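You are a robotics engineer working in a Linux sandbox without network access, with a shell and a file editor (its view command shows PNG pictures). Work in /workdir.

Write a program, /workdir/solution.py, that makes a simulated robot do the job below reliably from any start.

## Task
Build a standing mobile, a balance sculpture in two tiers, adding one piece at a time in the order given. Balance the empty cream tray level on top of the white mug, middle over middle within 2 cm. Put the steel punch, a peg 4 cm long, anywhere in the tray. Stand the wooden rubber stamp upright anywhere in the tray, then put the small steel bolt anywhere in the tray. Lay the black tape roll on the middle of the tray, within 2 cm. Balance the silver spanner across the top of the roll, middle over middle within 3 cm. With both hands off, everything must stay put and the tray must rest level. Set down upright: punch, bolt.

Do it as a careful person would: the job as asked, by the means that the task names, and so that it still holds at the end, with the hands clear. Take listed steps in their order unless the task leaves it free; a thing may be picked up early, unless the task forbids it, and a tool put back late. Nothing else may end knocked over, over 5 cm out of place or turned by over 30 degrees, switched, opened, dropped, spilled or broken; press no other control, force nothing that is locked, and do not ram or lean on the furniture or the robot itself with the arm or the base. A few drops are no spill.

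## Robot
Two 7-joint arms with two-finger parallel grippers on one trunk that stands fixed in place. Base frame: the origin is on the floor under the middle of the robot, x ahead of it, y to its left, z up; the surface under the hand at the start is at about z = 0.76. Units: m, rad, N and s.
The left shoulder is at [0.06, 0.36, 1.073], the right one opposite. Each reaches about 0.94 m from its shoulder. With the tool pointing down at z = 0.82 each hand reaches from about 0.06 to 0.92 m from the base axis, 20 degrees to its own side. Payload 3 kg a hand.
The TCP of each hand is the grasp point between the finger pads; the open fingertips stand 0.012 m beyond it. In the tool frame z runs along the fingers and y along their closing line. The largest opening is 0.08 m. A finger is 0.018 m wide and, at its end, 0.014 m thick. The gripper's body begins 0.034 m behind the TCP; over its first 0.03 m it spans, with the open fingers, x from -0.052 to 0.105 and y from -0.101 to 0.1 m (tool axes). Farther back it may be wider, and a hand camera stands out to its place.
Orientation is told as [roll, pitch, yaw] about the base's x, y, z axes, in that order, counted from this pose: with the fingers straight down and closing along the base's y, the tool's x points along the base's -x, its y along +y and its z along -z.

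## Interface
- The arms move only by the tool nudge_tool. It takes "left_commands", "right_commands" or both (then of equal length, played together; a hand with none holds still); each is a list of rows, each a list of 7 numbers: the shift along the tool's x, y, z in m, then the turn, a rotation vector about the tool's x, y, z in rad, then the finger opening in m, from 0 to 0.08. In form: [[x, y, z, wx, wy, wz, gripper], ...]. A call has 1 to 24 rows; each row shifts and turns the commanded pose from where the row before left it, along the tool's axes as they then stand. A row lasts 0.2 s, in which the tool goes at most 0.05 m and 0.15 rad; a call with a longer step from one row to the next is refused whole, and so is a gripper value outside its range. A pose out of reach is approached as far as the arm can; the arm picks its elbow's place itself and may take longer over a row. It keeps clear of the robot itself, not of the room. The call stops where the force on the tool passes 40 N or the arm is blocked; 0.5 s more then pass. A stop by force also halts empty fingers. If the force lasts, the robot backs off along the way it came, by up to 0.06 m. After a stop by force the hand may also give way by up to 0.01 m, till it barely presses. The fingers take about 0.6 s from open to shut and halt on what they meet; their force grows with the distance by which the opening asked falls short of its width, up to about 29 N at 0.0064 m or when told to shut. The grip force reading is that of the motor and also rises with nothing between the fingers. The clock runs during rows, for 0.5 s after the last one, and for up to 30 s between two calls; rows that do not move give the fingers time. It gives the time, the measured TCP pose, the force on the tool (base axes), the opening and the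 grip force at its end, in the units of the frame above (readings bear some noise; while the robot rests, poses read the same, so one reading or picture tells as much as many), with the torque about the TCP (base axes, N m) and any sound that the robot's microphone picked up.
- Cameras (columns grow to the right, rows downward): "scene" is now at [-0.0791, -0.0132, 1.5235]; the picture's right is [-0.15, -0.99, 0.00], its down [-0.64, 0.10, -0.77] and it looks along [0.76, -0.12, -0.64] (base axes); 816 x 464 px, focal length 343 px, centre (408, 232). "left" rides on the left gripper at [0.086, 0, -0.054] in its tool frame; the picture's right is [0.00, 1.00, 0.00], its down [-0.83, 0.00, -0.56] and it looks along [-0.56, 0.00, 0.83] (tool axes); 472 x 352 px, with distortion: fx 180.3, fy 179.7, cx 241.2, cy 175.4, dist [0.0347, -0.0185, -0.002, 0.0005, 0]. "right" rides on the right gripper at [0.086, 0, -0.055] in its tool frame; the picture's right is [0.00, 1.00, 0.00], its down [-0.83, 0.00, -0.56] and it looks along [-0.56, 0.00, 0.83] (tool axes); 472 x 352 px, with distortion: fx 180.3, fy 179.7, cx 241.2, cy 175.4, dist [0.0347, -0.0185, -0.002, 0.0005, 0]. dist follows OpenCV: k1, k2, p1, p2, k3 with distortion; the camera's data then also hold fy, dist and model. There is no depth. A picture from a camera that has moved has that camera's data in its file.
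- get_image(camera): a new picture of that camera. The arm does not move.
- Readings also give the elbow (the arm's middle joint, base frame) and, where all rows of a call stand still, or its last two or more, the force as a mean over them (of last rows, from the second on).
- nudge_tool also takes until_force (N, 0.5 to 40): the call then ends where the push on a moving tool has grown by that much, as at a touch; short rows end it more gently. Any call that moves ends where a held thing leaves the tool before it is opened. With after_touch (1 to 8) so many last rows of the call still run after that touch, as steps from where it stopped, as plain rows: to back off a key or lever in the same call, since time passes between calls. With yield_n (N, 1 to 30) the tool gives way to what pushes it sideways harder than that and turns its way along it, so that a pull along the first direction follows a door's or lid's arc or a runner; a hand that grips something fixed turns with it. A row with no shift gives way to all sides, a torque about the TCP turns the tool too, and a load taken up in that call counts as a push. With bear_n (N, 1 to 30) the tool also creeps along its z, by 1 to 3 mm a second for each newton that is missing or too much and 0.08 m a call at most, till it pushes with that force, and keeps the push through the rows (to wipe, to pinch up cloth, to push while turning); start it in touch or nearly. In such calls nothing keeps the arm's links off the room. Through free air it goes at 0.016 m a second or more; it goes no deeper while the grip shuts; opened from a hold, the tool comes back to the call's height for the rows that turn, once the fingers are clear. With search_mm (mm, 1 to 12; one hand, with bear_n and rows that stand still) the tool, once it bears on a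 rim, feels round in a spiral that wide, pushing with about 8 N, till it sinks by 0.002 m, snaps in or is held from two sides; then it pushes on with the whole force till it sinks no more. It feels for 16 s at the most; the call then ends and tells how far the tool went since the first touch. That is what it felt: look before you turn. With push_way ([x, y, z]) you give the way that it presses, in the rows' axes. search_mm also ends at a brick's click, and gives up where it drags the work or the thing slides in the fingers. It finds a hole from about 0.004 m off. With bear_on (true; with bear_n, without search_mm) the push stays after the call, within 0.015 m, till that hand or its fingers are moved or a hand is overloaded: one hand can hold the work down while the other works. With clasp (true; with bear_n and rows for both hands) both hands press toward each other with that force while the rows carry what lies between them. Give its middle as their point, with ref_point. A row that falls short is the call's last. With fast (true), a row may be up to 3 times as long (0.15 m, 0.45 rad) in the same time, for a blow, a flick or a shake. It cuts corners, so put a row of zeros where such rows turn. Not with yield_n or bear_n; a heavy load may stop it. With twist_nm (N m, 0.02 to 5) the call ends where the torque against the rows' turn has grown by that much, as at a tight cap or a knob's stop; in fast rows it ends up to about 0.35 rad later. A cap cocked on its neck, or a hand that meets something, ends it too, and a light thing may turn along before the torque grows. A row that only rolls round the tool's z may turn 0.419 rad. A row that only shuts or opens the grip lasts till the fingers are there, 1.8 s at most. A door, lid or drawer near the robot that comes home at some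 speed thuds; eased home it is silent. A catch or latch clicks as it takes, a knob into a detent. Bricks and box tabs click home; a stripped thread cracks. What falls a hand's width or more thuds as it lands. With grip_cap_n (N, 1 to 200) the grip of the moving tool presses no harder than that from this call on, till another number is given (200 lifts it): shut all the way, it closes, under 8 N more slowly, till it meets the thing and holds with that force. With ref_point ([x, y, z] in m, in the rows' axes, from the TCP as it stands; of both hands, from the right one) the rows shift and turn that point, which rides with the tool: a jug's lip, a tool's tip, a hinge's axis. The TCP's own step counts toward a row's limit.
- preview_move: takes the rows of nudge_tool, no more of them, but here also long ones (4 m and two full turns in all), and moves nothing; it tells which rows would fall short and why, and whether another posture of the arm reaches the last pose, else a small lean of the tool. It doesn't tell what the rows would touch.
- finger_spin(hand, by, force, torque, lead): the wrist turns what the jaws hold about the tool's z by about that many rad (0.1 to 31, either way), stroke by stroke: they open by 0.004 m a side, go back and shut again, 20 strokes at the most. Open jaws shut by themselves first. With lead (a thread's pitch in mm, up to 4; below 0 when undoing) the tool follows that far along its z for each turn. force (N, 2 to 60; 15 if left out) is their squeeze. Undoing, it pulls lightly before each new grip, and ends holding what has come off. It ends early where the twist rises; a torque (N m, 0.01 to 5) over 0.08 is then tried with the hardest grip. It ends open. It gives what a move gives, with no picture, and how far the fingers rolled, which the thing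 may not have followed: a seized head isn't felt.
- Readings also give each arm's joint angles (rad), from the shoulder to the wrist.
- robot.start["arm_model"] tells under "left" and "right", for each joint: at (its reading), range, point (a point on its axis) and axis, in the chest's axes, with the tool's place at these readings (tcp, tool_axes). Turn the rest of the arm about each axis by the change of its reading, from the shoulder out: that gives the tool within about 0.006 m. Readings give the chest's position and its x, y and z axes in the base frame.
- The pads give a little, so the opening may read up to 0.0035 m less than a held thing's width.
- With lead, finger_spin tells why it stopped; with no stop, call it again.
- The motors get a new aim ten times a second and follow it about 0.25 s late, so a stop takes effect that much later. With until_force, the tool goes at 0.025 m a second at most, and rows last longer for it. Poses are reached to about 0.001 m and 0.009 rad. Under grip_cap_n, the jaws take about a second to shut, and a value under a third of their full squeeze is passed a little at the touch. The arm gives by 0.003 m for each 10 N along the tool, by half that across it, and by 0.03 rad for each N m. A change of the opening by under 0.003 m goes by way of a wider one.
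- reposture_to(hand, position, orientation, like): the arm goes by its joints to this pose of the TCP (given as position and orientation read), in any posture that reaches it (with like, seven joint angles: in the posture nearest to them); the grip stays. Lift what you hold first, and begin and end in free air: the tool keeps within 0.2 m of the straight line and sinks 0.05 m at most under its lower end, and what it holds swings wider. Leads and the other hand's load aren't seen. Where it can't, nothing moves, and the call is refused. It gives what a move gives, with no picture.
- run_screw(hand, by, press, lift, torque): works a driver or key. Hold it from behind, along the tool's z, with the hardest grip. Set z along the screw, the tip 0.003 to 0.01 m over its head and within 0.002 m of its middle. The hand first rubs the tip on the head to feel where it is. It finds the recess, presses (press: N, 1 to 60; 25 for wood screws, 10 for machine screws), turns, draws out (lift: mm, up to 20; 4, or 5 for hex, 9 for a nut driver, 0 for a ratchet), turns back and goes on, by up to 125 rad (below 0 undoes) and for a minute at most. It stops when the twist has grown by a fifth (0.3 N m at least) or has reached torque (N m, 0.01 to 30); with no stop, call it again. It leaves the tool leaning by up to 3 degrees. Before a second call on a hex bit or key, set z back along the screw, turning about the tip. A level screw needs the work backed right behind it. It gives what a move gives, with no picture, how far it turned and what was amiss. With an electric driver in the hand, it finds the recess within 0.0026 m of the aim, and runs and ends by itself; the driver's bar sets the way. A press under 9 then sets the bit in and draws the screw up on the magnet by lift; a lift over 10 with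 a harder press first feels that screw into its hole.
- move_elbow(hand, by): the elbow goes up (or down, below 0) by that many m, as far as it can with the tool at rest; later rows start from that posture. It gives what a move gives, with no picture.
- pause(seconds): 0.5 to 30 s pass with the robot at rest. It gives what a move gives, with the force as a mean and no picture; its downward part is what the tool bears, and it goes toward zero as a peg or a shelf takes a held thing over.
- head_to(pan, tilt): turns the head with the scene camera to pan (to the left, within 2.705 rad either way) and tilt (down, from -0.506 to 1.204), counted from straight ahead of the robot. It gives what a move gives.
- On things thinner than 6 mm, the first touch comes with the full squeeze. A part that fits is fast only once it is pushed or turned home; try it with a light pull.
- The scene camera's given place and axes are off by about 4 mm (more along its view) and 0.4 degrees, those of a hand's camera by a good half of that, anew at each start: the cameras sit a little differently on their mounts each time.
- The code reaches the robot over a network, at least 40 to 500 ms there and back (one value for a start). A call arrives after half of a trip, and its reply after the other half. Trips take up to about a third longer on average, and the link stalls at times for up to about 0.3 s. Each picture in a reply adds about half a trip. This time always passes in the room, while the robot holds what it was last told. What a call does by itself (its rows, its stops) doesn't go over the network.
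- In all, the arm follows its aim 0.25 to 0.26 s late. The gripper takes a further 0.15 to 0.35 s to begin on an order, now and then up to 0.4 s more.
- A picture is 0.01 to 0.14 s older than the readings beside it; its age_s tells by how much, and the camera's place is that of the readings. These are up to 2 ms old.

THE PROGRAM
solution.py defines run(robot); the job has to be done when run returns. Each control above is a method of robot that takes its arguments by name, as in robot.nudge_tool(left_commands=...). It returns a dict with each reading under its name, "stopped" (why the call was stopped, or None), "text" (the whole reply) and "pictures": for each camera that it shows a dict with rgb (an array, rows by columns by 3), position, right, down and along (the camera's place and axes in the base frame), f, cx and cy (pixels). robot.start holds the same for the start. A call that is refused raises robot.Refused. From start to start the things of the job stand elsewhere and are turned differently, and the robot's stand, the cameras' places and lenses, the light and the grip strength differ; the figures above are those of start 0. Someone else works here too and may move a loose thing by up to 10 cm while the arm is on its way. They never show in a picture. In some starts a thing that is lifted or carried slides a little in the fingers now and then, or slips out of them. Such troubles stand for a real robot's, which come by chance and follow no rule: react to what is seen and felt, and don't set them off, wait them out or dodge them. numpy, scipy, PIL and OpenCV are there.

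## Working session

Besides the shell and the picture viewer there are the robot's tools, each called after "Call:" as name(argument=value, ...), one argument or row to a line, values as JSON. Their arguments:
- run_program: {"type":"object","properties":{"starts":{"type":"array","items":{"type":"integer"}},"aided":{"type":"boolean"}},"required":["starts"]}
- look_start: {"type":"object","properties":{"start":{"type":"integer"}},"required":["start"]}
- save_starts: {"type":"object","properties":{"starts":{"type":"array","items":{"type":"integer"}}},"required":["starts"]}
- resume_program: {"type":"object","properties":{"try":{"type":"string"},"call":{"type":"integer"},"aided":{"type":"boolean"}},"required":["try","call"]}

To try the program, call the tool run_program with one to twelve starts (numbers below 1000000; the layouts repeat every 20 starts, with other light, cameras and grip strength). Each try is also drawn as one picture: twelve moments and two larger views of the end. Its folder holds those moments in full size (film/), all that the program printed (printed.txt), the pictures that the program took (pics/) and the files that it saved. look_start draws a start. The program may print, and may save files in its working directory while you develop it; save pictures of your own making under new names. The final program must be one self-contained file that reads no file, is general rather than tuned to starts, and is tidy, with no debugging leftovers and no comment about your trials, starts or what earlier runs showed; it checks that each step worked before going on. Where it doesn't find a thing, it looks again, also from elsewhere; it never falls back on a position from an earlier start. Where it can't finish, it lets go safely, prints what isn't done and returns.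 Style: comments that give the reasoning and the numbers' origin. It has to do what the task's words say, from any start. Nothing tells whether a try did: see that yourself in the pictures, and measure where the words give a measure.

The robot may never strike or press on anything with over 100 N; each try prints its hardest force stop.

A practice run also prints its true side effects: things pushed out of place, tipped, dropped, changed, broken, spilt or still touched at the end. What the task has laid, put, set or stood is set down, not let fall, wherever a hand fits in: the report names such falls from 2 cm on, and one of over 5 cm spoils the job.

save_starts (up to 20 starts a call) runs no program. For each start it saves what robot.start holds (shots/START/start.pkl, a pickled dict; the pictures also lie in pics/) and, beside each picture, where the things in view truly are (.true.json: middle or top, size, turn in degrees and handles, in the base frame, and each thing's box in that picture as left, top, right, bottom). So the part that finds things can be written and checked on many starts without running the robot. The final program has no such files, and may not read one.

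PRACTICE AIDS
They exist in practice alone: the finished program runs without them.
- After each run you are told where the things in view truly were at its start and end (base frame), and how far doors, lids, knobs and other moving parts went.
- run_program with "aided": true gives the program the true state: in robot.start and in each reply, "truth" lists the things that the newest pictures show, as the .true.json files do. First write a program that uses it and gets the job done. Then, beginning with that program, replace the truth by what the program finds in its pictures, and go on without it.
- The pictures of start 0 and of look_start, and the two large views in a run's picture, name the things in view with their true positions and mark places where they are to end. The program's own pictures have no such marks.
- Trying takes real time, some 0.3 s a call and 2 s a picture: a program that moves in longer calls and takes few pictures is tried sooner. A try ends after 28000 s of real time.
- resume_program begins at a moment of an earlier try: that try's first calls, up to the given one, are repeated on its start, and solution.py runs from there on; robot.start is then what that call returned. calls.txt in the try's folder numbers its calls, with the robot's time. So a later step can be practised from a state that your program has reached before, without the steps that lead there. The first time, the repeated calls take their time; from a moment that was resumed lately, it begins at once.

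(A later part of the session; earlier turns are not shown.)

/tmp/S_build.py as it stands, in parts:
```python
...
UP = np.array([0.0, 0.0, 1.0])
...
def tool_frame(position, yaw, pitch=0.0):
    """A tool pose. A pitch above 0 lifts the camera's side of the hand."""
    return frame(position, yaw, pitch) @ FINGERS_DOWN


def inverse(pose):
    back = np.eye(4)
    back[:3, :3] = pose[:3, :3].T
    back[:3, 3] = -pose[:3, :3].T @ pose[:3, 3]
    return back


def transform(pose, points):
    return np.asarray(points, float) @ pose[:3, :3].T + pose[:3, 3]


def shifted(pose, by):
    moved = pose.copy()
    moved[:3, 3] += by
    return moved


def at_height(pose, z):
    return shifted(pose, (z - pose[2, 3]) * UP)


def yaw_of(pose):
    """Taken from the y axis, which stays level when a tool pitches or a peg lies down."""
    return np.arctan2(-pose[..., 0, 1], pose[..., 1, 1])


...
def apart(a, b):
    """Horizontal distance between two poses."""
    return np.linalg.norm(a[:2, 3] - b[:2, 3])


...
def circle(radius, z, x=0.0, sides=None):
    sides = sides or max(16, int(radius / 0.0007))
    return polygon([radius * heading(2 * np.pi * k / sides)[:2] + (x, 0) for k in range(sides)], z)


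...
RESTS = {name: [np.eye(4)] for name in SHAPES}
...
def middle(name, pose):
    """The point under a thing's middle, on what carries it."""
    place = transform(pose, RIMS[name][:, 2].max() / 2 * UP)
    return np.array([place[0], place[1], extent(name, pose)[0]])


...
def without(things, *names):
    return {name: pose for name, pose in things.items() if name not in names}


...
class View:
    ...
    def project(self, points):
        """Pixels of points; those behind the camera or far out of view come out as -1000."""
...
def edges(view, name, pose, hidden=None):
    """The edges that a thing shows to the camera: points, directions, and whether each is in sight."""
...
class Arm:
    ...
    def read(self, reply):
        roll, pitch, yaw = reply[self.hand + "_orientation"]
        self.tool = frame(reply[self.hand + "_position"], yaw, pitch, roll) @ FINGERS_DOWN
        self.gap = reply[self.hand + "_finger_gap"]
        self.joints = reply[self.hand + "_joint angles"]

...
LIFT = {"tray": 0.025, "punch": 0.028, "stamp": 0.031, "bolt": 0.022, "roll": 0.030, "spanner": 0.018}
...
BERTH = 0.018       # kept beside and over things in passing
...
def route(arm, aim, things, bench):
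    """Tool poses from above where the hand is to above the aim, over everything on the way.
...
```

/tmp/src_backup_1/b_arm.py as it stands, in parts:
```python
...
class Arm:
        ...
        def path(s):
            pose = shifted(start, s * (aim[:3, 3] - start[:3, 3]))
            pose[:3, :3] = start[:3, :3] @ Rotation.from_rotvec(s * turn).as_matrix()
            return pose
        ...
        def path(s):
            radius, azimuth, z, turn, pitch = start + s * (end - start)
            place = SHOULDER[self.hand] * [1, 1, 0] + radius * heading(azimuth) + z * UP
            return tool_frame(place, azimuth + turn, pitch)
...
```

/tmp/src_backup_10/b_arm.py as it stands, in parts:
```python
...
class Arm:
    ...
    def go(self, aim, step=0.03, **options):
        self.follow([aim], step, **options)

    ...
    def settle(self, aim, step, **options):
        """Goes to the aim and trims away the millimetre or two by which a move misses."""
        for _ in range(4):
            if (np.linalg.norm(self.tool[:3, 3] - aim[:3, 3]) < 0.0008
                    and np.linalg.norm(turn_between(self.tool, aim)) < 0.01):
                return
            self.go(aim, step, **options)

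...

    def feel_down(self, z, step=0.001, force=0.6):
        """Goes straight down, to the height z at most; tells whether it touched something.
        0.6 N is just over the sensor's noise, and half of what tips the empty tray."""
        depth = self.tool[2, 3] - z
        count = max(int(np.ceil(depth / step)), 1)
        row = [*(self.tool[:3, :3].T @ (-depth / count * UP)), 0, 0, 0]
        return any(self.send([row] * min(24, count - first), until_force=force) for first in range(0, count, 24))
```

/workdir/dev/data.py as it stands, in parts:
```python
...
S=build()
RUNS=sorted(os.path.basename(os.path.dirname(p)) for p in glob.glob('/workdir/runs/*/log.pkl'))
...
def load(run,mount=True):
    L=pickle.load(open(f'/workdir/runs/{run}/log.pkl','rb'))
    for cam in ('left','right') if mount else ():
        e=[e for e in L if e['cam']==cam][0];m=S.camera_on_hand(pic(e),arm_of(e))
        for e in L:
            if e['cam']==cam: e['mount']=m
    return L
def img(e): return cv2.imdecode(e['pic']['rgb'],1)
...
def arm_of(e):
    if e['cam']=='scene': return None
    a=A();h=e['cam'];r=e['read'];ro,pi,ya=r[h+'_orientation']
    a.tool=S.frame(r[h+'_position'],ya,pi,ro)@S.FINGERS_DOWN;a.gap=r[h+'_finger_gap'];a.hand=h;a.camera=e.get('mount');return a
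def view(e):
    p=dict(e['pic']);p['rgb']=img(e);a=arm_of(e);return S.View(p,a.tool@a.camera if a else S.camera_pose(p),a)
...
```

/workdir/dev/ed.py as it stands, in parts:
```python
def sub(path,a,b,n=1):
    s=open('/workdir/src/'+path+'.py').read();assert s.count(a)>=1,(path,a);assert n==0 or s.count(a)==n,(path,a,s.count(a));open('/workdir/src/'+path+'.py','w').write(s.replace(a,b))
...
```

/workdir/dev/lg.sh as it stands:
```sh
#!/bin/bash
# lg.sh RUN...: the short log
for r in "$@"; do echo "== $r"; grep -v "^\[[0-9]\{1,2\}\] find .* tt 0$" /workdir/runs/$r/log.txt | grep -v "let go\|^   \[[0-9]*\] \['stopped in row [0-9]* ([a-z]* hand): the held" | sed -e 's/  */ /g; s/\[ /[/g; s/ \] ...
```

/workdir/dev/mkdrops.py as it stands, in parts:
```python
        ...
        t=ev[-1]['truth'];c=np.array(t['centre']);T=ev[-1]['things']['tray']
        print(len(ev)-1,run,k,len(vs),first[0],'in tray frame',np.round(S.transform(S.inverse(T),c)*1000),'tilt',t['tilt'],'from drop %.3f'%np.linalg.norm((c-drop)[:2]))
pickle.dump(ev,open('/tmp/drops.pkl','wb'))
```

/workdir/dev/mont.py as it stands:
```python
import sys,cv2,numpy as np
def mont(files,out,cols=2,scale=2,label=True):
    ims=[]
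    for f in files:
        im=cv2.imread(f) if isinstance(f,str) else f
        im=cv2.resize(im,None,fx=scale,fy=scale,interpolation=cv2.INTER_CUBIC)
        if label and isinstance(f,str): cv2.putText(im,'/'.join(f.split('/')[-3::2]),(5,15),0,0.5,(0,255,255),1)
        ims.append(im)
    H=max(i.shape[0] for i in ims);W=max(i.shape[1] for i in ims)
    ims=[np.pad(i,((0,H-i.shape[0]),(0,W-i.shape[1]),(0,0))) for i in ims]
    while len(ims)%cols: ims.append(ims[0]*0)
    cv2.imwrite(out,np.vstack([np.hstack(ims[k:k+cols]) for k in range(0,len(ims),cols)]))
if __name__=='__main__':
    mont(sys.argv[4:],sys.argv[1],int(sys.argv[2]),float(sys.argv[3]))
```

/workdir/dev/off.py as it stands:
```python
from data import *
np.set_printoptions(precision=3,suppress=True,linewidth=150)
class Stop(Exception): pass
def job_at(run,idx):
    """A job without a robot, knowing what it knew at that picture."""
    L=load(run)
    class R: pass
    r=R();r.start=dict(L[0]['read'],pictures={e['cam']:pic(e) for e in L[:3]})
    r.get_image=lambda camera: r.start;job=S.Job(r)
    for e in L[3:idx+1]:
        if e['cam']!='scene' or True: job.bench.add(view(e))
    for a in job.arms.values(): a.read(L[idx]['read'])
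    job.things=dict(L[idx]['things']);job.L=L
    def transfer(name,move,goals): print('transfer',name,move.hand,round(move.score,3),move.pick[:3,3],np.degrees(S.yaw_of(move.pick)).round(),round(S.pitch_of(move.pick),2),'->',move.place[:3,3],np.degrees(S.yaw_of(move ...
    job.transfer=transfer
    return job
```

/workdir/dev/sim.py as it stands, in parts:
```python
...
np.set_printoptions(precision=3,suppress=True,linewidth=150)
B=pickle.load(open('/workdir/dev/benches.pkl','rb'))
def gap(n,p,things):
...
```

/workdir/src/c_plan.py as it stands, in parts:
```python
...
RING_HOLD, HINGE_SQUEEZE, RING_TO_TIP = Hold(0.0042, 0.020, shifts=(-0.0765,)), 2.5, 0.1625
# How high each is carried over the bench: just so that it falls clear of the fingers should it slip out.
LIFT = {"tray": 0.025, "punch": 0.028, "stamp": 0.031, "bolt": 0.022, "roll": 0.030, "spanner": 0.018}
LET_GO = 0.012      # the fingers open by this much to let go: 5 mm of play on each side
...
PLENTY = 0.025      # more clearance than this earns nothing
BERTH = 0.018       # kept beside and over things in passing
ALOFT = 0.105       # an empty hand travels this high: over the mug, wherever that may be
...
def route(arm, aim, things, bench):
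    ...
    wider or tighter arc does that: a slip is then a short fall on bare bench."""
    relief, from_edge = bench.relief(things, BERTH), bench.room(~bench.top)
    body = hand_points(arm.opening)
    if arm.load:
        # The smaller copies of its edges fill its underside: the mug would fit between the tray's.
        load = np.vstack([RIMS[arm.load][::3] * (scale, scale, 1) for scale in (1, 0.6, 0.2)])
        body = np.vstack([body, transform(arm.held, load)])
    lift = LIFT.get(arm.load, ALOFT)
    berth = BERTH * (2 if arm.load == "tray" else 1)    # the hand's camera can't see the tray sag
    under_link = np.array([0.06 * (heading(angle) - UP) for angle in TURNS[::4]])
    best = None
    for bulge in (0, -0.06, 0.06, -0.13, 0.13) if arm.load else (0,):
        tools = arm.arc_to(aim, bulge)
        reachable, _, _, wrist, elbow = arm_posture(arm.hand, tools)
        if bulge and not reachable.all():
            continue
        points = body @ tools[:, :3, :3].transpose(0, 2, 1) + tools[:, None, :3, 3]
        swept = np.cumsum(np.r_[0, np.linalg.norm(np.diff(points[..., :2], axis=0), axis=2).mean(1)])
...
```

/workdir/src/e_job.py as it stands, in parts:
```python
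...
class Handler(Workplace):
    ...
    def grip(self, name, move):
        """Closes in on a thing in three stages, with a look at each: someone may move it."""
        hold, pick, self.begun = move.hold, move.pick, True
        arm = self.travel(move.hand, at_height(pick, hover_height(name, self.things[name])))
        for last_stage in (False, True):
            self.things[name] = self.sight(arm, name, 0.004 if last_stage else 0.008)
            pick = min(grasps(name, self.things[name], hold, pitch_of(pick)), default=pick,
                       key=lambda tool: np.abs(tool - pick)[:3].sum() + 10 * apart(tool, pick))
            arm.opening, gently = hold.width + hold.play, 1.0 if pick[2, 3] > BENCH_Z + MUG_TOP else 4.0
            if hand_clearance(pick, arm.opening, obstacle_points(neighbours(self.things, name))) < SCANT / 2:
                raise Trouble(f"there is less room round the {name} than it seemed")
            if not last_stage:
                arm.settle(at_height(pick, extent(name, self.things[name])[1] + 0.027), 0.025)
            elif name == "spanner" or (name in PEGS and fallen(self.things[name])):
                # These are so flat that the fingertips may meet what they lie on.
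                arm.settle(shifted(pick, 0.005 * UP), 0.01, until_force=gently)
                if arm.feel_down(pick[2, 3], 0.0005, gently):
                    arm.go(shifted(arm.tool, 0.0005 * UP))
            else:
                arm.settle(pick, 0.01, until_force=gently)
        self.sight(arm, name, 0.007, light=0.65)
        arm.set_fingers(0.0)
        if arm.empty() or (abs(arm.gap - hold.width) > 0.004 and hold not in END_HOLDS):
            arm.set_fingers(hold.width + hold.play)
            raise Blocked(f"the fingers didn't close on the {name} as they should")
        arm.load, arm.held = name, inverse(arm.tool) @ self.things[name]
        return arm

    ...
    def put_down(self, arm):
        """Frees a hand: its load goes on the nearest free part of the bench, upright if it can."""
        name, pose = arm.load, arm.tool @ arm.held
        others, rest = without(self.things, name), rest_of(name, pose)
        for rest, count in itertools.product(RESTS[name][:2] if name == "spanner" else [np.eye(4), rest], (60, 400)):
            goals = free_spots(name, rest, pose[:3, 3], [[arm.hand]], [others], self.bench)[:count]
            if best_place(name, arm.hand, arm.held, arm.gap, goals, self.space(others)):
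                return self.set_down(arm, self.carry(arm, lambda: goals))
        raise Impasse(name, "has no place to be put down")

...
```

View /workdir/view/m.png

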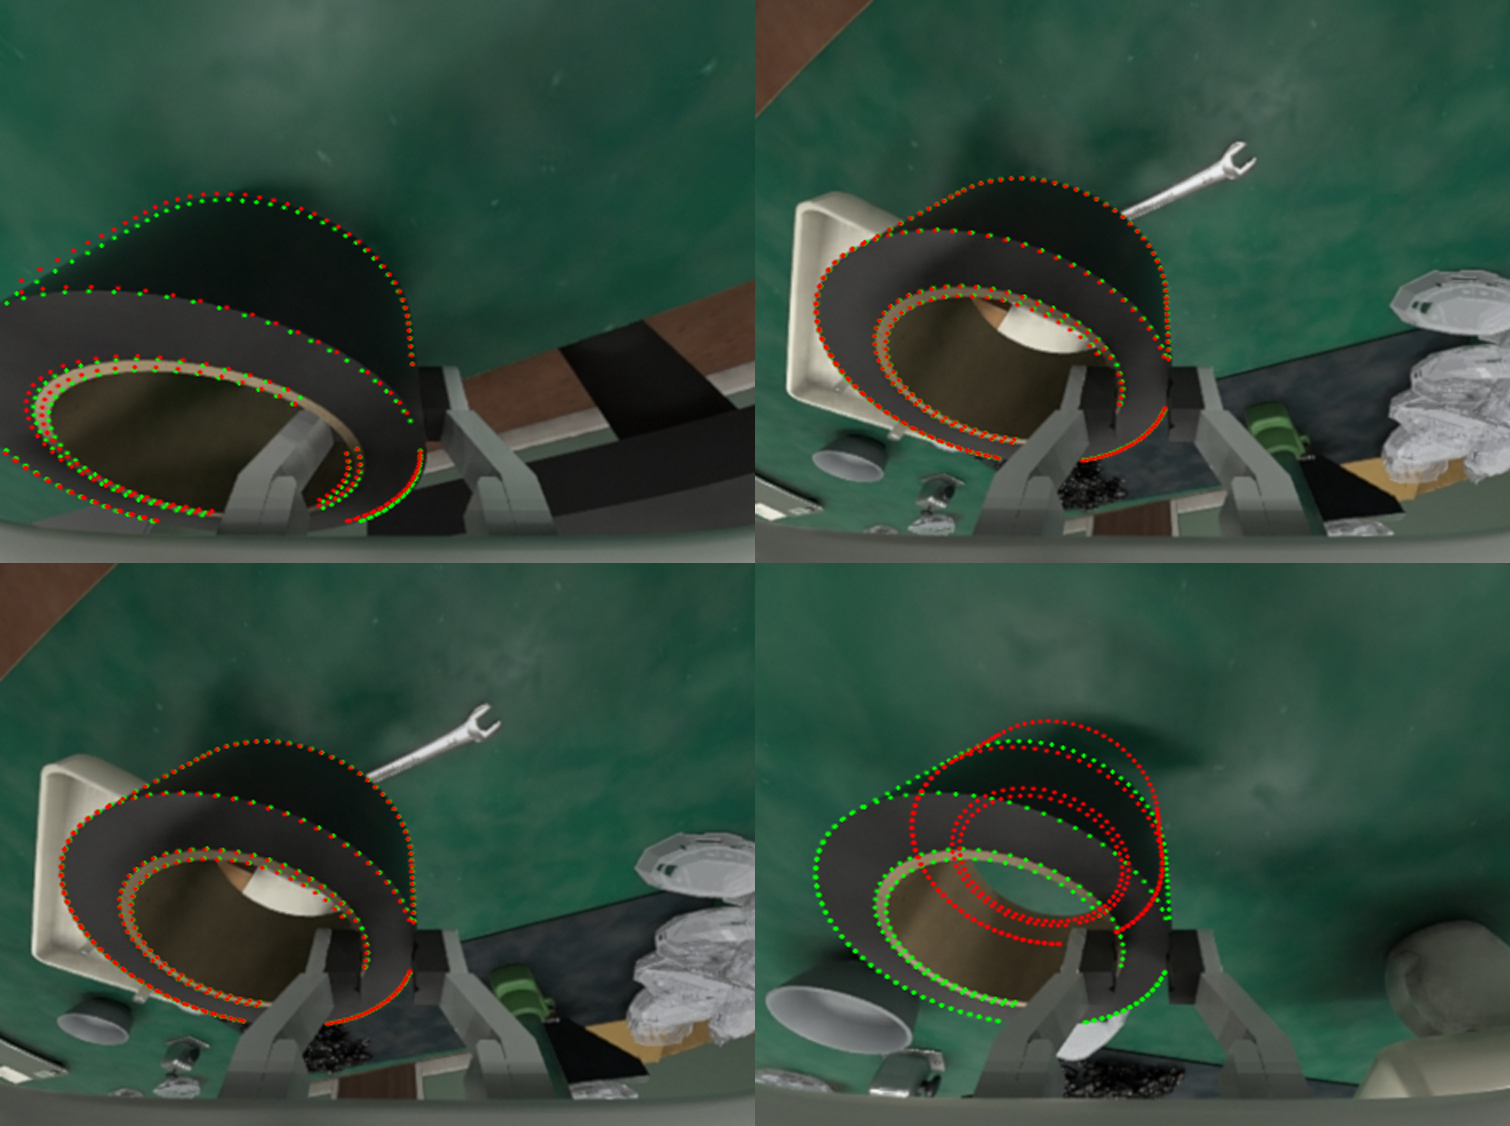

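```bash
cd /workdir/dev; export OMP_NUM_THREADS=1; cat > /tmp/h2.py <<'EOF'
import sys; sys.path.insert(0,'/workdir/dev')
from off import *
L=load('034_start170')
ims=[]
for i in (55,62,66,69):
    e=L[i];v=view(e);im=img(e)[:,:,::-1].copy()
    for n in ('tray','stamp'):
        pts,d,ok=S.edges(v,n,e['things'][n])
        for x,y in v.project(pts[ok]): cv2.circle(im,(int(x*4),int(y*4)),2,(0,0,255),-1,cv2.LINE_AA,2)
    ims.append(im)
mont(ims,'/workdir/view/m.png',2,1.5)
job=job_at('034_start170',67)
T=job.things;print({n:S.middle(n,p) for n,p in T.items()})
arm=job.arms['right'];arm.load='roll';arm.held=S.inverse(arm.tool)@T['roll'];arm.opening=0.0
aim=S.at_height(arm_of(L[68]).tool,0.82)
tools=S.route(arm,aim,S.without(T,'roll'),job.bench)
for t in tools[::3]:
    p=t@arm.held;c=S.middle('roll',p);print(t[:3,3],'%.0f'%np.degrees(S.yaw_of(t)),c,'to stamp %.3f'%S.apart(p,T['stamp']))
job=job_at('034_start170',65)
T=job.things;arm=job.arms['right'];arm.load='roll';arm.held=S.inverse(arm.tool)@L[66]['things']['roll'];arm.opening=0.0
aim=S.tool_frame((0.752,-0.129,0.893),np.radians(-75))
tools=S.route(arm,aim,S.without(T,'roll'),job.bench);print()
top = int(np.argmax(tools[:, 2, 3] > tools[-1, 2, 3] - 0.002));print(top)
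for t in tools[top%3::3]:
    p=t@arm.held;c=S.middle('roll',p);print(t[:3,3],'%.0f'%np.degrees(S.yaw_of(t)),c,'to stamp %.3f'%S.apart(p,T['stamp']),'in tray frame',S.transform(S.inverse(T['tray']),c))
EOF
python /tmp/h2.py
```

```text
{'tray': array([ 0.705, -0.141,  0.855]), 'mug': array([ 0.704, -0.142,  0.76 ]), 'roll': array([0.674, 0.005, 0.917]), 'stamp': array([ 0.646, -0.083,  0.859]), 'spanner': array([0.704, 0.064, 0.76 ]), 'punch': array([ 0.761, -0.198,  0.859]), 'bolt': array([ 0.71 , -0.223,  0.859])}
[0.693 0.048 0.976] -27 [0.674 0.005 0.915] to stamp 0.094
[0.682 0.012 1.009] -22 [ 0.666 -0.032  0.947] to stamp 0.056
[ 0.669 -0.023  1.007] -18 [ 0.657 -0.068  0.946] to stamp 0.020
[ 0.656 -0.055  1.006] -13 [ 0.648 -0.101  0.945] to stamp 0.017
[ 0.643 -0.086  1.004] -9 [ 0.638 -0.133  0.943] to stamp 0.049
[ 0.63  -0.115  1.003] -4 [ 0.628 -0.162  0.941] to stamp 0.080
[ 0.618 -0.142  0.96 ] 0 [ 0.62  -0.189  0.898] to stamp 0.108
[ 0.607 -0.167  0.959] 5 [ 0.613 -0.214  0.898] to stamp 0.133
[ 0.598 -0.19   0.959] 9 [ 0.607 -0.236  0.897] to stamp 0.157
[ 0.59  -0.212  0.958] 14 [ 0.603 -0.257  0.897] to stamp 0.178
[ 0.586 -0.232  0.958] 18 [ 0.602 -0.276  0.896] to stamp 0.197
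[ 0.583 -0.251  0.958] 23 [ 0.603 -0.293  0.896] to stamp 0.214
[ 0.583 -0.269  0.957] 27 [ 0.606 -0.31   0.896] to stamp 0.229
[ 0.585 -0.287  0.957] 29 [ 0.609 -0.327  0.895] to stamp 0.245
[ 0.59  -0.304  0.912] 27 [ 0.612 -0.345  0.85 ] to stamp 0.263
[ 0.596 -0.321  0.865] 25 [ 0.618 -0.363  0.803] to stamp 0.280
[ 0.605 -0.339  0.865] 23 [ 0.625 -0.381  0.803] to stamp 0.298
[ 0.614 -0.357  0.865] 21 [ 0.633 -0.4    0.803] to stamp 0.316
[ 0.625 -0.376  0.865] 19 [ 0.642 -0.419  0.803] to stamp 0.335
[ 0.635 -0.395  0.865] 17 [ 0.651 -0.439  0.803] to stamp 0.355
[ 0.646 -0.416  0.865] 15 [ 0.66  -0.46   0.803] to stamp 0.376

31
[0.58  0.214 0.823] 144 [0.608 0.253 0.79 ] to stamp 0.338 in tray frame [ 0.348 -0.209 -0.065]
[0.593 0.198 0.823] 127 [0.631 0.227 0.79 ] to stamp 0.311 in tray frame [ 0.314 -0.207 -0.065]
[0.605 0.183 0.823] 110 [0.651 0.199 0.79 ] to stamp 0.282 in tray frame [ 0.28  -0.201 -0.065]
[0.618 0.167 0.823] 93 [0.666 0.169 0.79 ] to stamp 0.253 in tray frame [ 0.248 -0.191 -0.065]
[0.63  0.151 0.843] 76 [0.677 0.138 0.81 ] to stamp 0.224 in tray frame [ 0.219 -0.177 -0.045]
[0.641 0.134 0.909] 59 [0.682 0.109 0.876] to stamp 0.195 in tray frame [ 0.194 -0.16   0.021]
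[0.652 0.117 0.931] 42 [0.684 0.081 0.898] to stamp 0.169 in tray frame [ 0.173 -0.141  0.043]
[0.662 0.1   0.931] 25 [0.682 0.056 0.898] to stamp 0.144 in tray frame [ 0.156 -0.123  0.043]
[0.672 0.083 0.931] 7 [0.678 0.035 0.898] to stamp 0.123 in tray frame [ 0.144 -0.105  0.043]
[0.682 0.066 0.931] -10 [0.674 0.018 0.898] to stamp 0.105 in tray frame [ 0.136 -0.09   0.043]
[0.691 0.048 0.98 ] -27 [0.669 0.005 0.947] to stamp 0.091 in tray frame [ 0.13  -0.077  0.092]
[0.699 0.03  0.98 ] -44 [ 0.666 -0.004  0.947] to stamp 0.081 in tray frame [ 0.125 -0.068  0.092]
[0.707 0.012 0.98 ] -61 [ 0.665 -0.011  0.947] to stamp 0.075 in tray frame [ 0.121 -0.063  0.092]
[ 0.715 -0.006  0.98 ] -65 [ 0.671 -0.026  0.947] to stamp 0.062 in tray frame [ 0.106 -0.057  0.092]
[ 0.722 -0.024  0.98 ] -67 [ 0.677 -0.043  0.947] to stamp 0.051 in tray frame [ 0.09  -0.049  0.092]
[ 0.728 -0.042  0.98 ] -68 [ 0.683 -0.06   0.947] to stamp 0.044 in tray frame [ 0.073 -0.042  0.092]
[ 0.734 -0.061  0.98 ] -70 [ 0.689 -0.077  0.947] to stamp 0.044 in tray frame [ 0.057 -0.033  0.092]
[ 0.74  -0.079  0.98 ] -71 [ 0.694 -0.095  0.947] to stamp 0.050 in tray frame [ 0.041 -0.025  0.092]
[ 0.745 -0.098  0.98 ] -73 [ 0.699 -0.112  0.947] to stamp 0.060 in tray frame [ 0.026 -0.016  0.092]
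[ 0.749 -0.117  0.98 ] -74 [ 0.703 -0.13   0.947] to stamp 0.074 in tray frame [ 0.01  -0.006  0.092]
```

View /workdir/view/m.png

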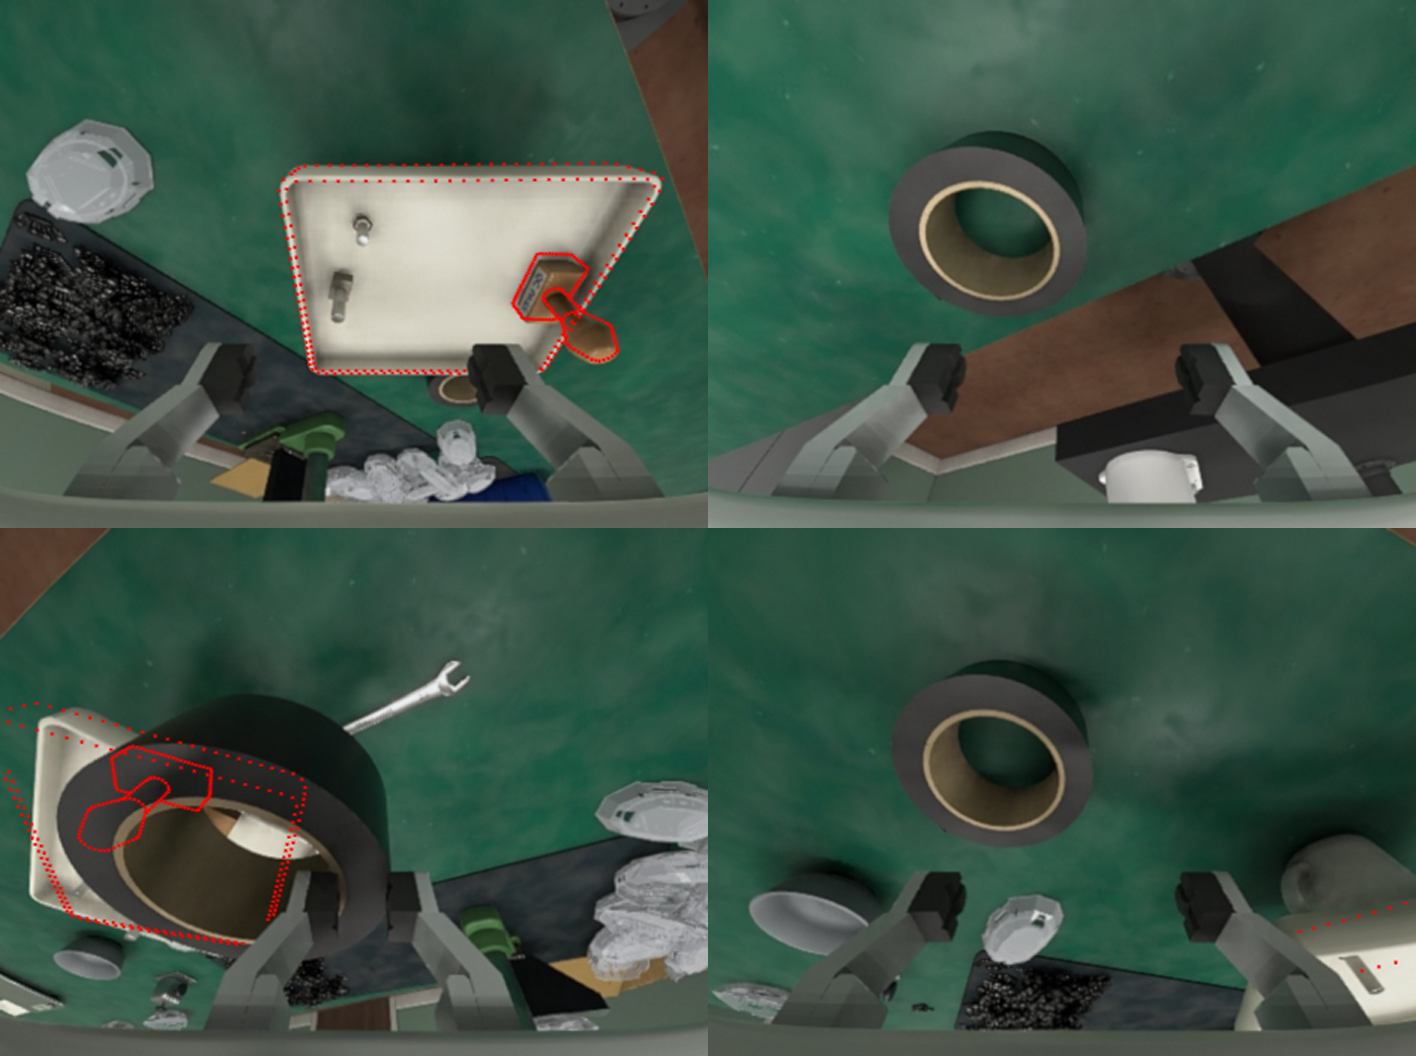

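```bash
cd /workdir/dev; export OMP_NUM_THREADS=1; W=170 ./lg.sh 027_start149 | tail -12; cat > /tmp/h3.py <<'EOF'
import sys; sys.path.insert(0,'/workdir/dev')
from data import *
np.set_printoptions(precision=4,suppress=True,linewidth=170)
for run in RUNS:
    if run[:3] not in ('027','031','034'): continue
    L=load(run,False)
    for i,e in enumerate(L[:-1]):
        if e['tag'].startswith('sight:spanner') and L[i+1]['tag'].startswith('check_hold'):
            a=arm_of(e);h=a.hand;r=e['read'];p=e['things']['spanner']
            tips=S.transform(a.tool,[(x,y*(a.gap/2+d),0.012) for x in(-0.009,0.009) for y in(-1,1) for d in (0,0.014)])[:,2]-0.76
            print(run[9:],h[0],a.tool[:3,3],'rpy',np.round(r[h+'_orientation'],3),'tip %.1f'%(1000*tips.min()),'F',r[h+'_ft_force'],'off',np.round(1000*S.transform(S.inverse(a.tool),p[:3,3])[:2],1),'gap after %.4f'%arm_of(L[i+1]).gap, '<<<<' if (run,i) in (('034_start174',69),) or 'passed its limit' in open(f'/workdir/runs/{run}/log.txt').read() else '')
EOF
python /tmp/h3.py
```

```text
[155] set_down bolt pics 50-50 
[155] take roll left 0.026 pick [0.813 0.153 0.794] yaw 75 -> [0.591 -0.029 0.893] yaw -60
[182] set_down roll pics 56-56 
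[182] take spanner left 0.015 pick [0.48 0.314 0.773] yaw -91 -> [0.55 -0.054 0.917] yaw -120
 [196] ['stopped in row 1 (left hand): the force on the tool passed its limit a']
! the fingers didn't close on the spanner as they should.
 [197] pic 59 hand at [0.479 0.313 0.777]
[200] find spanner pics 60-60 
[200] take spanner left 0.014 pick [0.479 0.314 0.773] yaw 90 -> [0.55 -0.054 0.917] yaw -120
[225] set_down spanner pics 67-67 
[229] find bolt pics 68-69 
LEFT [] cpu 94
140 l [0.5019 0.3813 0.7731] rpy [ 0.     0.    -1.579] tip 1.1 F [0.3, -0.5, -0.4] off [-0.9  1.2] gap after 0.0121 
141 l [0.6608 0.4577 0.7726] rpy [ 0.    -0.005 -1.578] tip 0.6 F [0.3, 0.2, -0.9] off [-0.7 -0.5] gap after 0.0128 
142 l [0.5906 0.4391 0.7736] rpy [ 0.005 -0.002 -1.574] tip 1.4 F [0.1, 0.2, 0.3] off [0.8 0.8] gap after 0.0127 
143 r [0.5318 0.1583 0.7733] rpy [-0.007  0.007  1.553] tip 1.0 F [-0.1, 0.9, 0.2] off [-0.5  0.2] gap after 0.0127 
144 l [0.5955 0.4853 0.773 ] rpy [-0.004  0.002 -1.576] tip 0.9 F [-0.1, 0.3, 0.2] off [0.7 0.2] gap after 0.0125 
145 l [0.5476 0.3808 0.7725] rpy [ 0.     0.    -1.576] tip 0.5 F [-0.3, -0.4, 0.5] off [ 0.2 -0.4] gap after 0.0128 
146 l [0.561  0.351  0.7726] rpy [-0.002 -0.007 -1.574] tip 0.5 F [0.6, 0.3, 0.0] off [-0.2 -0.5] gap after 0.0127 
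147 l [0.5109 0.4205 0.7726] rpy [ 0.    -0.001 -1.576] tip 0.6 F [-0.1, -0.1, -0.2] off [-1.   0.5] gap after 0.0125 
147 r [0.5699 0.2327 0.7732] rpy [ 0.002 -0.005  1.58 ] tip 1.1 F [0.6, 0.1, 0.2] off [-0.1 -0.1] gap after 0.0127 
148 l [0.6223 0.4388 0.7728] rpy [ 0.002 -0.007 -1.579] tip 0.7 F [0.3, 0.9, 0.0] off [0.9 0.4] gap after 0.0126 
148 r [0.5395 0.2322 0.7735] rpy [ 0.002 -0.003  1.566] tip 1.4 F [1.0, -0.7, 0.4] off [-0.3  0. ] gap after 0.0126 
149 l [0.4782 0.316  0.7737] rpy [-0.005  0.     1.56 ] tip 1.5 F [0.6, -1.5, 0.0] off [ 1.3 -0.2] gap after 0.0126 <<<<
150 r [0.7035 0.0349 0.7758] rpy [-0.003 -0.302  1.56 ] tip 1.6 F [-0.5, -0.4, -0.4] off [-23.5   0.3] gap after 0.0117 
150 r [0.6289 0.1402 0.7735] rpy [0.002 0.002 0.01 ] tip 1.4 F [0.4, -0.4, 0.4] off [ 0.  -0.2] gap after 0.0126 
151 l [0.6655 0.1638 0.7723] rpy [ 0.002 -0.001 -1.578] tip 0.2 F [-0.1, -0.1, 0.7] off [0.1 0.3] gap after 0.0126 
152 l [0.6324 0.401  0.7723] rpy [-0.003 -0.002 -1.583] tip 0.2 F [-0.2, 0.1, -1.1] off [0.5 0.2] gap after 0.0125 
153 l [0.6847 0.3941 0.7732] rpy [ 0.002  0.    -1.576] tip 1.1 F [-0.1, -0.6, 0.7] off [-0.5  0.7] gap after 0.0125 
154 l [0.5544 0.3808 0.7732] rpy [-0.002 -0.003 -1.578] tip 1.1 F [-0.4, 0.1, 0.1] off [-0.1  0. ] gap after 0.0124 
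154 r [0.5392 0.2018 0.773 ] rpy [0.    0.004 1.581] tip 1.0 F [0.1, -0.5, -0.3] off [-0.2 -0.6] gap after 0.0126 
155 l [0.5184 0.3444 0.7725] rpy [-0.004 -0.003 -1.583] tip 0.3 F [1.0, -0.3, -0.1] off [-0.3 -0.9] gap after 0.0125 
155 r [0.5397 0.2015 0.7729] rpy [-0.002  0.004  1.574] tip 0.8 F [0.4, -0.5, 0.3] off [ 0.  -0.8] gap after 0.0130 
156 r [ 0.7419 -0.1529  0.7726] rpy [-0.005  0.001  0.777] tip 0.4 F [-0.9, -0.2, 0.4] off [-0.9 -1.1] gap after 0.0125 
157 l [0.4464 0.0077 0.7723] rpy [ 0.    -0.002 -1.555] tip 0.3 F [0.2, 0.5, 0.3] off [-0.6  0.2] gap after 0.0126 
157 l [0.5107 0.4713 0.7734] rpy [ 0.004  0.003 -1.55 ] tip 1.2 F [-0.2, -0.3, -0.8] off [ 0.1 -0.1] gap after 0.0123 
158 r [0.4783 0.1647 0.7738] rpy [-0.003  0.002  1.558] tip 1.7 F [0.5, 0.0, 0.5] off [0.4 0.9] gap after 0.0129 
159 l [0.4843 0.4837 0.7722] rpy [-0.002  0.    -1.574] tip 0.1 F [0.0, 0.0, -0.1] off [ 0.2 -1.1] gap after 0.0125 
160 l [0.5038 0.3801 0.7732] rpy [ 0.002  0.    -1.58 ] tip 1.1 F [-0.5, 0.8, 0.2] off [ 0.  -0.1] gap after 0.0124 
161 l [0.6606 0.4579 0.7729] rpy [-0.003 -0.004 -1.576] tip 0.8 F [0.4, 0.5, 0.1] off [-0.1  0. ] gap after 0.0129 
162 l [0.5914 0.4395 0.7733] rpy [-0.005  0.004 -1.578] tip 1.1 F [-0.1, -0.4, 0.1] off [-0.9  0. ] gap after 0.0126 
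163 r [0.5306 0.16   0.7733] rpy [0.001 0.    1.555] tip 1.3 F [0.3, -0.4, 0.9] off [ 0.6 -0.8] gap after 0.0126 
164 l [0.5958 0.4885 0.7727] rpy [-0.005  0.003 -1.581] tip 0.5 F [0.4, 0.8, -0.2] off [-0.7  0.1] gap after 0.0125 
165 l [0.5457 0.3815 0.7732] rpy [ 0.003 -0.005 -1.571] tip 1.1 F [0.0, 0.0, 0.3] off [-0.5  1.7] gap after 0.0125 
166 l [0.5598 0.3504 0.7733] rpy [ 0.002  0.003 -1.574] tip 1.2 F [-0.3, -0.3, -0.1] off [0.3 0.7] gap after 0.0124 
167 l [0.51   0.4192 0.7723] rpy [ 0.    -0.002 -1.578] tip 0.3 F [-0.9, -0.5, -0.7] off [0.6 1.4] gap after 0.0128 
167 r [0.5394 0.2333 0.7722] rpy [0.002 0.002 1.571] tip 0.1 F [-0.4, -0.7, 1.5] off [0.2 0.6] gap after 0.0128 
168 l [0.6229 0.4407 0.7724] rpy [ 0.002  0.002 -1.573] tip 0.3 F [-0.2, -0.7, 0.2] off [-0.7 -0.7] gap after 0.0124 
168 r [0.5407 0.2325 0.7723] rpy [-0.002  0.002  1.571] tip 0.2 F [0.3, -0.4, -0.2] off [0.  0.3] gap after 0.0125 
169 l [0.4795 0.3132 0.7723] rpy [ 0.    -0.002 -1.574] tip 0.3 F [0.8, 0.1, -0.7] off [-0.2 -0.1] gap after 0.0126 
170 l [0.7047 0.0609 0.7759] rpy [-0.002 -0.295 -1.585] tip 1.7 F [0.4, 0.0, 0.3] off [ 5.8 -0.7] gap after 0.0127 
170 r [0.6328 0.1391 0.7733] rpy [-0.003 -0.004  0.783] tip 1.2 F [0.2, -1.2, 0.0] off [-0.8  0.5] gap after 0.0127 
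171 l [0.6664 0.1641 0.7729] rpy [ 0.005  0.005 -1.567] tip 0.7 F [-0.6, 0.1, -1.0] off [ 1.1 -0.8] gap after 0.0125 
172 l [0.6317 0.4006 0.7723] rpy [-0.005  0.    -1.581] tip 0.1 F [0.3, 1.3, 2.7] off [0.9 0.8] gap after 0.0126 
173 l [0.6856 0.3946 0.7738] rpy [ 0.003 -0.002 -1.571] tip 1.7 F [0.3, 0.1, 0.7] off [-0.9 -0.1] gap after 0.0123 
174 l [0.5549 0.3817 0.7729] rpy [ 0.007  0.003 -1.583] tip 0.6 F [-0.7, 0.2, 0.1] off [-0.7 -0.3] gap after 0.0128 <<<<
174 r [0.57   0.2318 0.7724] rpy [0.    0.    1.567] tip 0.4 F [-0.1, 0.6, 2.7] off [ 0.1 -0.1] gap after 0.0128 <<<<
175 l [0.5166 0.3442 0.7728] rpy [-0.005 -0.005 -1.578] tip 0.6 F [0.3, -1.1, 0.1] off [-0.2  0.9] gap after 0.0121 
175 r [0.541  0.2    0.7727] rpy [0.    0.    1.569] tip 0.7 F [0.0, -0.1, 0.1] off [-1.   0.8] gap after 0.0125 
175 r [0.5866 0.1315 0.7727] rpy [0.005 0.003 1.662] tip 0.5 F [0.1, -0.1, 0.8] off [ 0.7 -0.1] gap after 0.0127 
```

```bash
cd /workdir/dev; cat > /tmp/e2.py <<'EOF'
import sys; sys.path.insert(0,'/workdir/dev')
from ed import *
sub(P,'''# How high each is carried over the bench: just so that it falls clear of the fingers should it slip out.
''','''# How high each is carried over the bench and over things: 4 mm more than it can slide down in the fingers.
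''')
sub(P,'''BERTH = 0.018       # kept beside and over things in passing''','''BERTH = 0.018       # kept from things in passing''')
sub(P,'''    berth = BERTH * (2 if arm.load == "tray" else 1)    # the hand's camera can't see the tray sag
''','''    berth = 2 * BERTH if arm.load == "tray" else LIFT.get(arm.load, BERTH)      # no camera sees the tray sag
''')
sub(J,'''        for rest, count in itertools.product(RESTS[name][:2] if name == "spanner" else [np.eye(4), rest], (60, 400)):
''','''        rests = RESTS[name][:2] if name == "spanner" else [np.eye(4), rest]
        for rest, count in itertools.product(rests, (15, 60, 400)):
''')
sub(J,'''                # These are so flat that the fingertips may meet what they lie on.
                arm.settle(shifted(pick, 0.005 * UP), 0.01, until_force=gently)
                if arm.feel_down(pick[2, 3], 0.0005, gently):
                    arm.go(shifted(arm.tool, 0.0005 * UP))
''','''                arm.settle(shifted(pick, 0.005 * UP), 0.01, until_force=gently)
                arm.skim(pick[2, 3], gently)
''')
sub(A,'''    def feel_down(self''','''    def skim(self, z, force):
        """Goes down to the height z round a flat thing, but leaves the fingertips just clear of
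        what that lies on: shutting while they touch it, they may jam. Moves miss by up to 0.7 mm."""
        lowest = self.tool[2, 3] + 0.0003 if self.feel_down(z, 0.0005, force) else z - 0.0002
        for _ in range(3):
            if self.tool[2, 3] < lowest:
                self.go(at_height(self.tool, lowest + 0.0005))

    def feel_down(self''')
EOF
python /tmp/e2.py; python - <<'EOF'
s=open('/workdir/src/b_arm.py').read()
i=s.index('    def skim(');j=s.index('    def feel_down(')
blk=s[i:j];s=s[:i]+s[j:]
s=s.rstrip('\n')+'\n\n'+blk.rstrip('\n')+'\n\n\n'
s=s.replace("        lowest = self.tool[2, 3] + 0.0003 if self.feel_down(z, 0.0005, force) else z - 0.0002\n","        touched = self.feel_down(z, 0.0005, force)\n        lowest = self.tool[2, 3] + 0.0003 if touched else z - 0.0002\n")
open('/workdir/src/b_arm.py','w').write(s)
EOF
tail -25 ../src/b_arm.py; cd ..; ./build.sh src/x_aided.py; awk 'length>120' src/{a_geometry,d_view,d2_find,b_arm,c_plan,e_job}.py; W=150 dev/lg.sh 034_start168 034_start169 034_start171 034_start175 | grep -B1 -A2 '^!\|==' | cut -c1-130
```

```text
        self.jammed = False

    def set_fingers(self, opening, squeeze=200):
        """squeeze: the most that they press with from now on, in N; 200 is no limit."""
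        self.opening = opening
        self.send([[0] * 6] * 2, grip_cap_n=squeeze)

    def feel_down(self, z, step=0.001, force=0.6):
        """Goes straight down, to the height z at most; tells whether it touched something.
        0.6 N is just over the sensor's noise, and half of what tips the empty tray."""
        depth = self.tool[2, 3] - z
        count = max(int(np.ceil(depth / step)), 1)
        row = [*(self.tool[:3, :3].T @ (-depth / count * UP)), 0, 0, 0]
        return any(self.send([row] * min(24, count - first), until_force=force) for first in range(0, count, 24))

    def skim(self, z, force):
        """Goes down to the height z round a flat thing, but leaves the fingertips just clear of
        what that lies on: shutting while they touch it, they may jam. Moves miss by up to 0.7 mm."""
        touched = self.feel_down(z, 0.0005, force)
        lowest = self.tool[2, 3] + 0.0003 if touched else z - 0.0002
        for _ in range(3):
            if self.tool[2, 3] < lowest:
                self.go(at_height(self.tool, lowest + 0.0005))


== 034_start168
[15] find tray pics 9-9 
[17] find mug pics 10-10 
--
[32] take tray right 0.034 pick [0.593 -0.558 0.779] yaw 0 -> [0.639 -0.396 0.874] yaw -0
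! the tray isn't where it was.
 [36] pic 18 hand at [0.592 -0.559 0.812]
[41] find tray pics 19-20 
--
LEFT [] cpu 95
== 034_start169
[15] find tray pics 9-9 
[17] find mug pics 10-10 
--
[54] take tray right 0.033 pick [0.586 -0.557 0.779] yaw 0 -> [0.504 -0.133 0.874] yaw -30
! the tray slipped out of the hand.
 [66] pic 26 hand at [0.586 -0.558 0.86]
[70] find tray pics 27-27 
[72] take tray right 0.033 pick [0.587 -0.58 0.779] yaw 0 -> [0.504 -0.133 0.874] yaw -30
! the tray slipped out of the hand.
 [82] pic 31 hand at [0.585 -0.58 0.805]
[86] find tray pics 32-32 
--
[193] take roll left 0.025 pick [0.814 0.153 0.794] yaw 75 -> [0.588 -0.025 0.893] yaw -60
! the roll has slid in the fingers.
 [203] pic 65 hand at [0.812 0.153 0.825]
[203] put_down roll
--
LEFT [] cpu 105
== 034_start171
[15] find tray pics 9-9 
[17] find mug pics 10-10 
--
[31] take tray right 0.033 pick [0.556 -0.392 0.779] yaw 0 -> [0.526 -0.207 0.874] yaw -30
! the tray isn't where it was.
 [38] pic 18 hand at [0.556 -0.393 0.812]
[41] find tray pics 19-19 
--
[70] take punch left 0.022 pick [0.521 0.373 0.788] yaw -135 pitch -0.55 -> [0.54 0.47 0.788] yaw -30 pitch -0.55
! the punch slipped out of the hand.
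 [85] pic 30 hand at [0.517 0.372 0.817]
[89] find stamp pics 31-31 
--
LEFT [] cpu 149
== 034_start175
[15] find tray pics 9-9 
[17] find mug pics 10-10 
--
[185] take spanner right 0.015 pick [0.541 0.199 0.773] yaw 90 -> [0.675 -0.141 0.917] yaw 90
! the spanner slipped out of the hand.
 [199] pic 59 hand at [0.542 0.2 0.791]
[203] find spanner pics 60-60 
[203] take spanner right 0.015 pick [0.542 0.201 0.773] yaw 90 -> [0.675 -0.141 0.917] yaw 90
! the spanner slipped out of the hand.
 [213] pic 63 hand at [0.541 0.201 0.791]
[217] find spanner pics 64-64 
[217] take spanner right 0.015 pick [0.54 0.201 0.773] yaw 90 -> [0.675 -0.141 0.917] yaw 90
! the spanner slipped out of the hand.
 [232] pic 68 hand at [0.606 0.097 0.877]
[234] find spanner pics 69-69 
--
[234] take spanner left 0.016 pick [0.582 0.188 0.773] yaw -84 -> [0.598 0.027 0.773] yaw -84
! the spanner isn't where it was.
 [238] pic 70 hand at [0.579 0.186 0.88]
[240] find spanner pics 71-71 
```

```bash
cd /workdir/dev; export OMP_NUM_THREADS=1; ls ../runs/034_start167 ../runs/034_start167/pics | head -30; ls ../runs/034_start167/pics | tail -8; cat > fin.py <<'EOF'
"""fin.py RUNPREFIX [starts]: the last hand pictures of each try"""
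import sys,glob,os,cv2
from mont import mont
ims=[]
for d in sorted(glob.glob('/workdir/runs/%s_start*'%sys.argv[1])):
    if len(sys.argv)>2 and d.split('start')[-1] not in sys.argv[2].split(','): continue
    ps=[p for p in sorted(glob.glob(d+'/pics/*.png')) if 'scene' not in p]
    for p in ps[-int(os.environ.get('N',1)):]:
        im=cv2.imread(p);cv2.putText(im,d.split('_')[-1]+' '+os.path.basename(p),(5,15),0,0.5,(0,255,255),1);ims.append(im)
mont(ims,'/workdir/view/m.png',int(os.environ.get('C',3)),float(os.environ.get('K',1.2)))
EOF
python fin.py 034 167,168,170,174,175
```

```text
../runs/034_start167:
calls.txt
film
film.png
log.pkl
log.txt
pics
printed.txt
solution.py

../runs/034_start167/pics:
000_left.json
000_left.png
000_right.json
000_right.png
000_scene.json
000_scene.png
001_scene.json
001_scene.png
005_scene.json
005_scene.png
008_left.json
008_left.png
010_left.json
010_left.png
014_right.json
014_right.png
017_right.json
017_right.png
020_right.json
244_right.json
244_right.png
246_right.json
246_right.png
248_right.json
248_right.png
251_scene.json
251_scene.png
```

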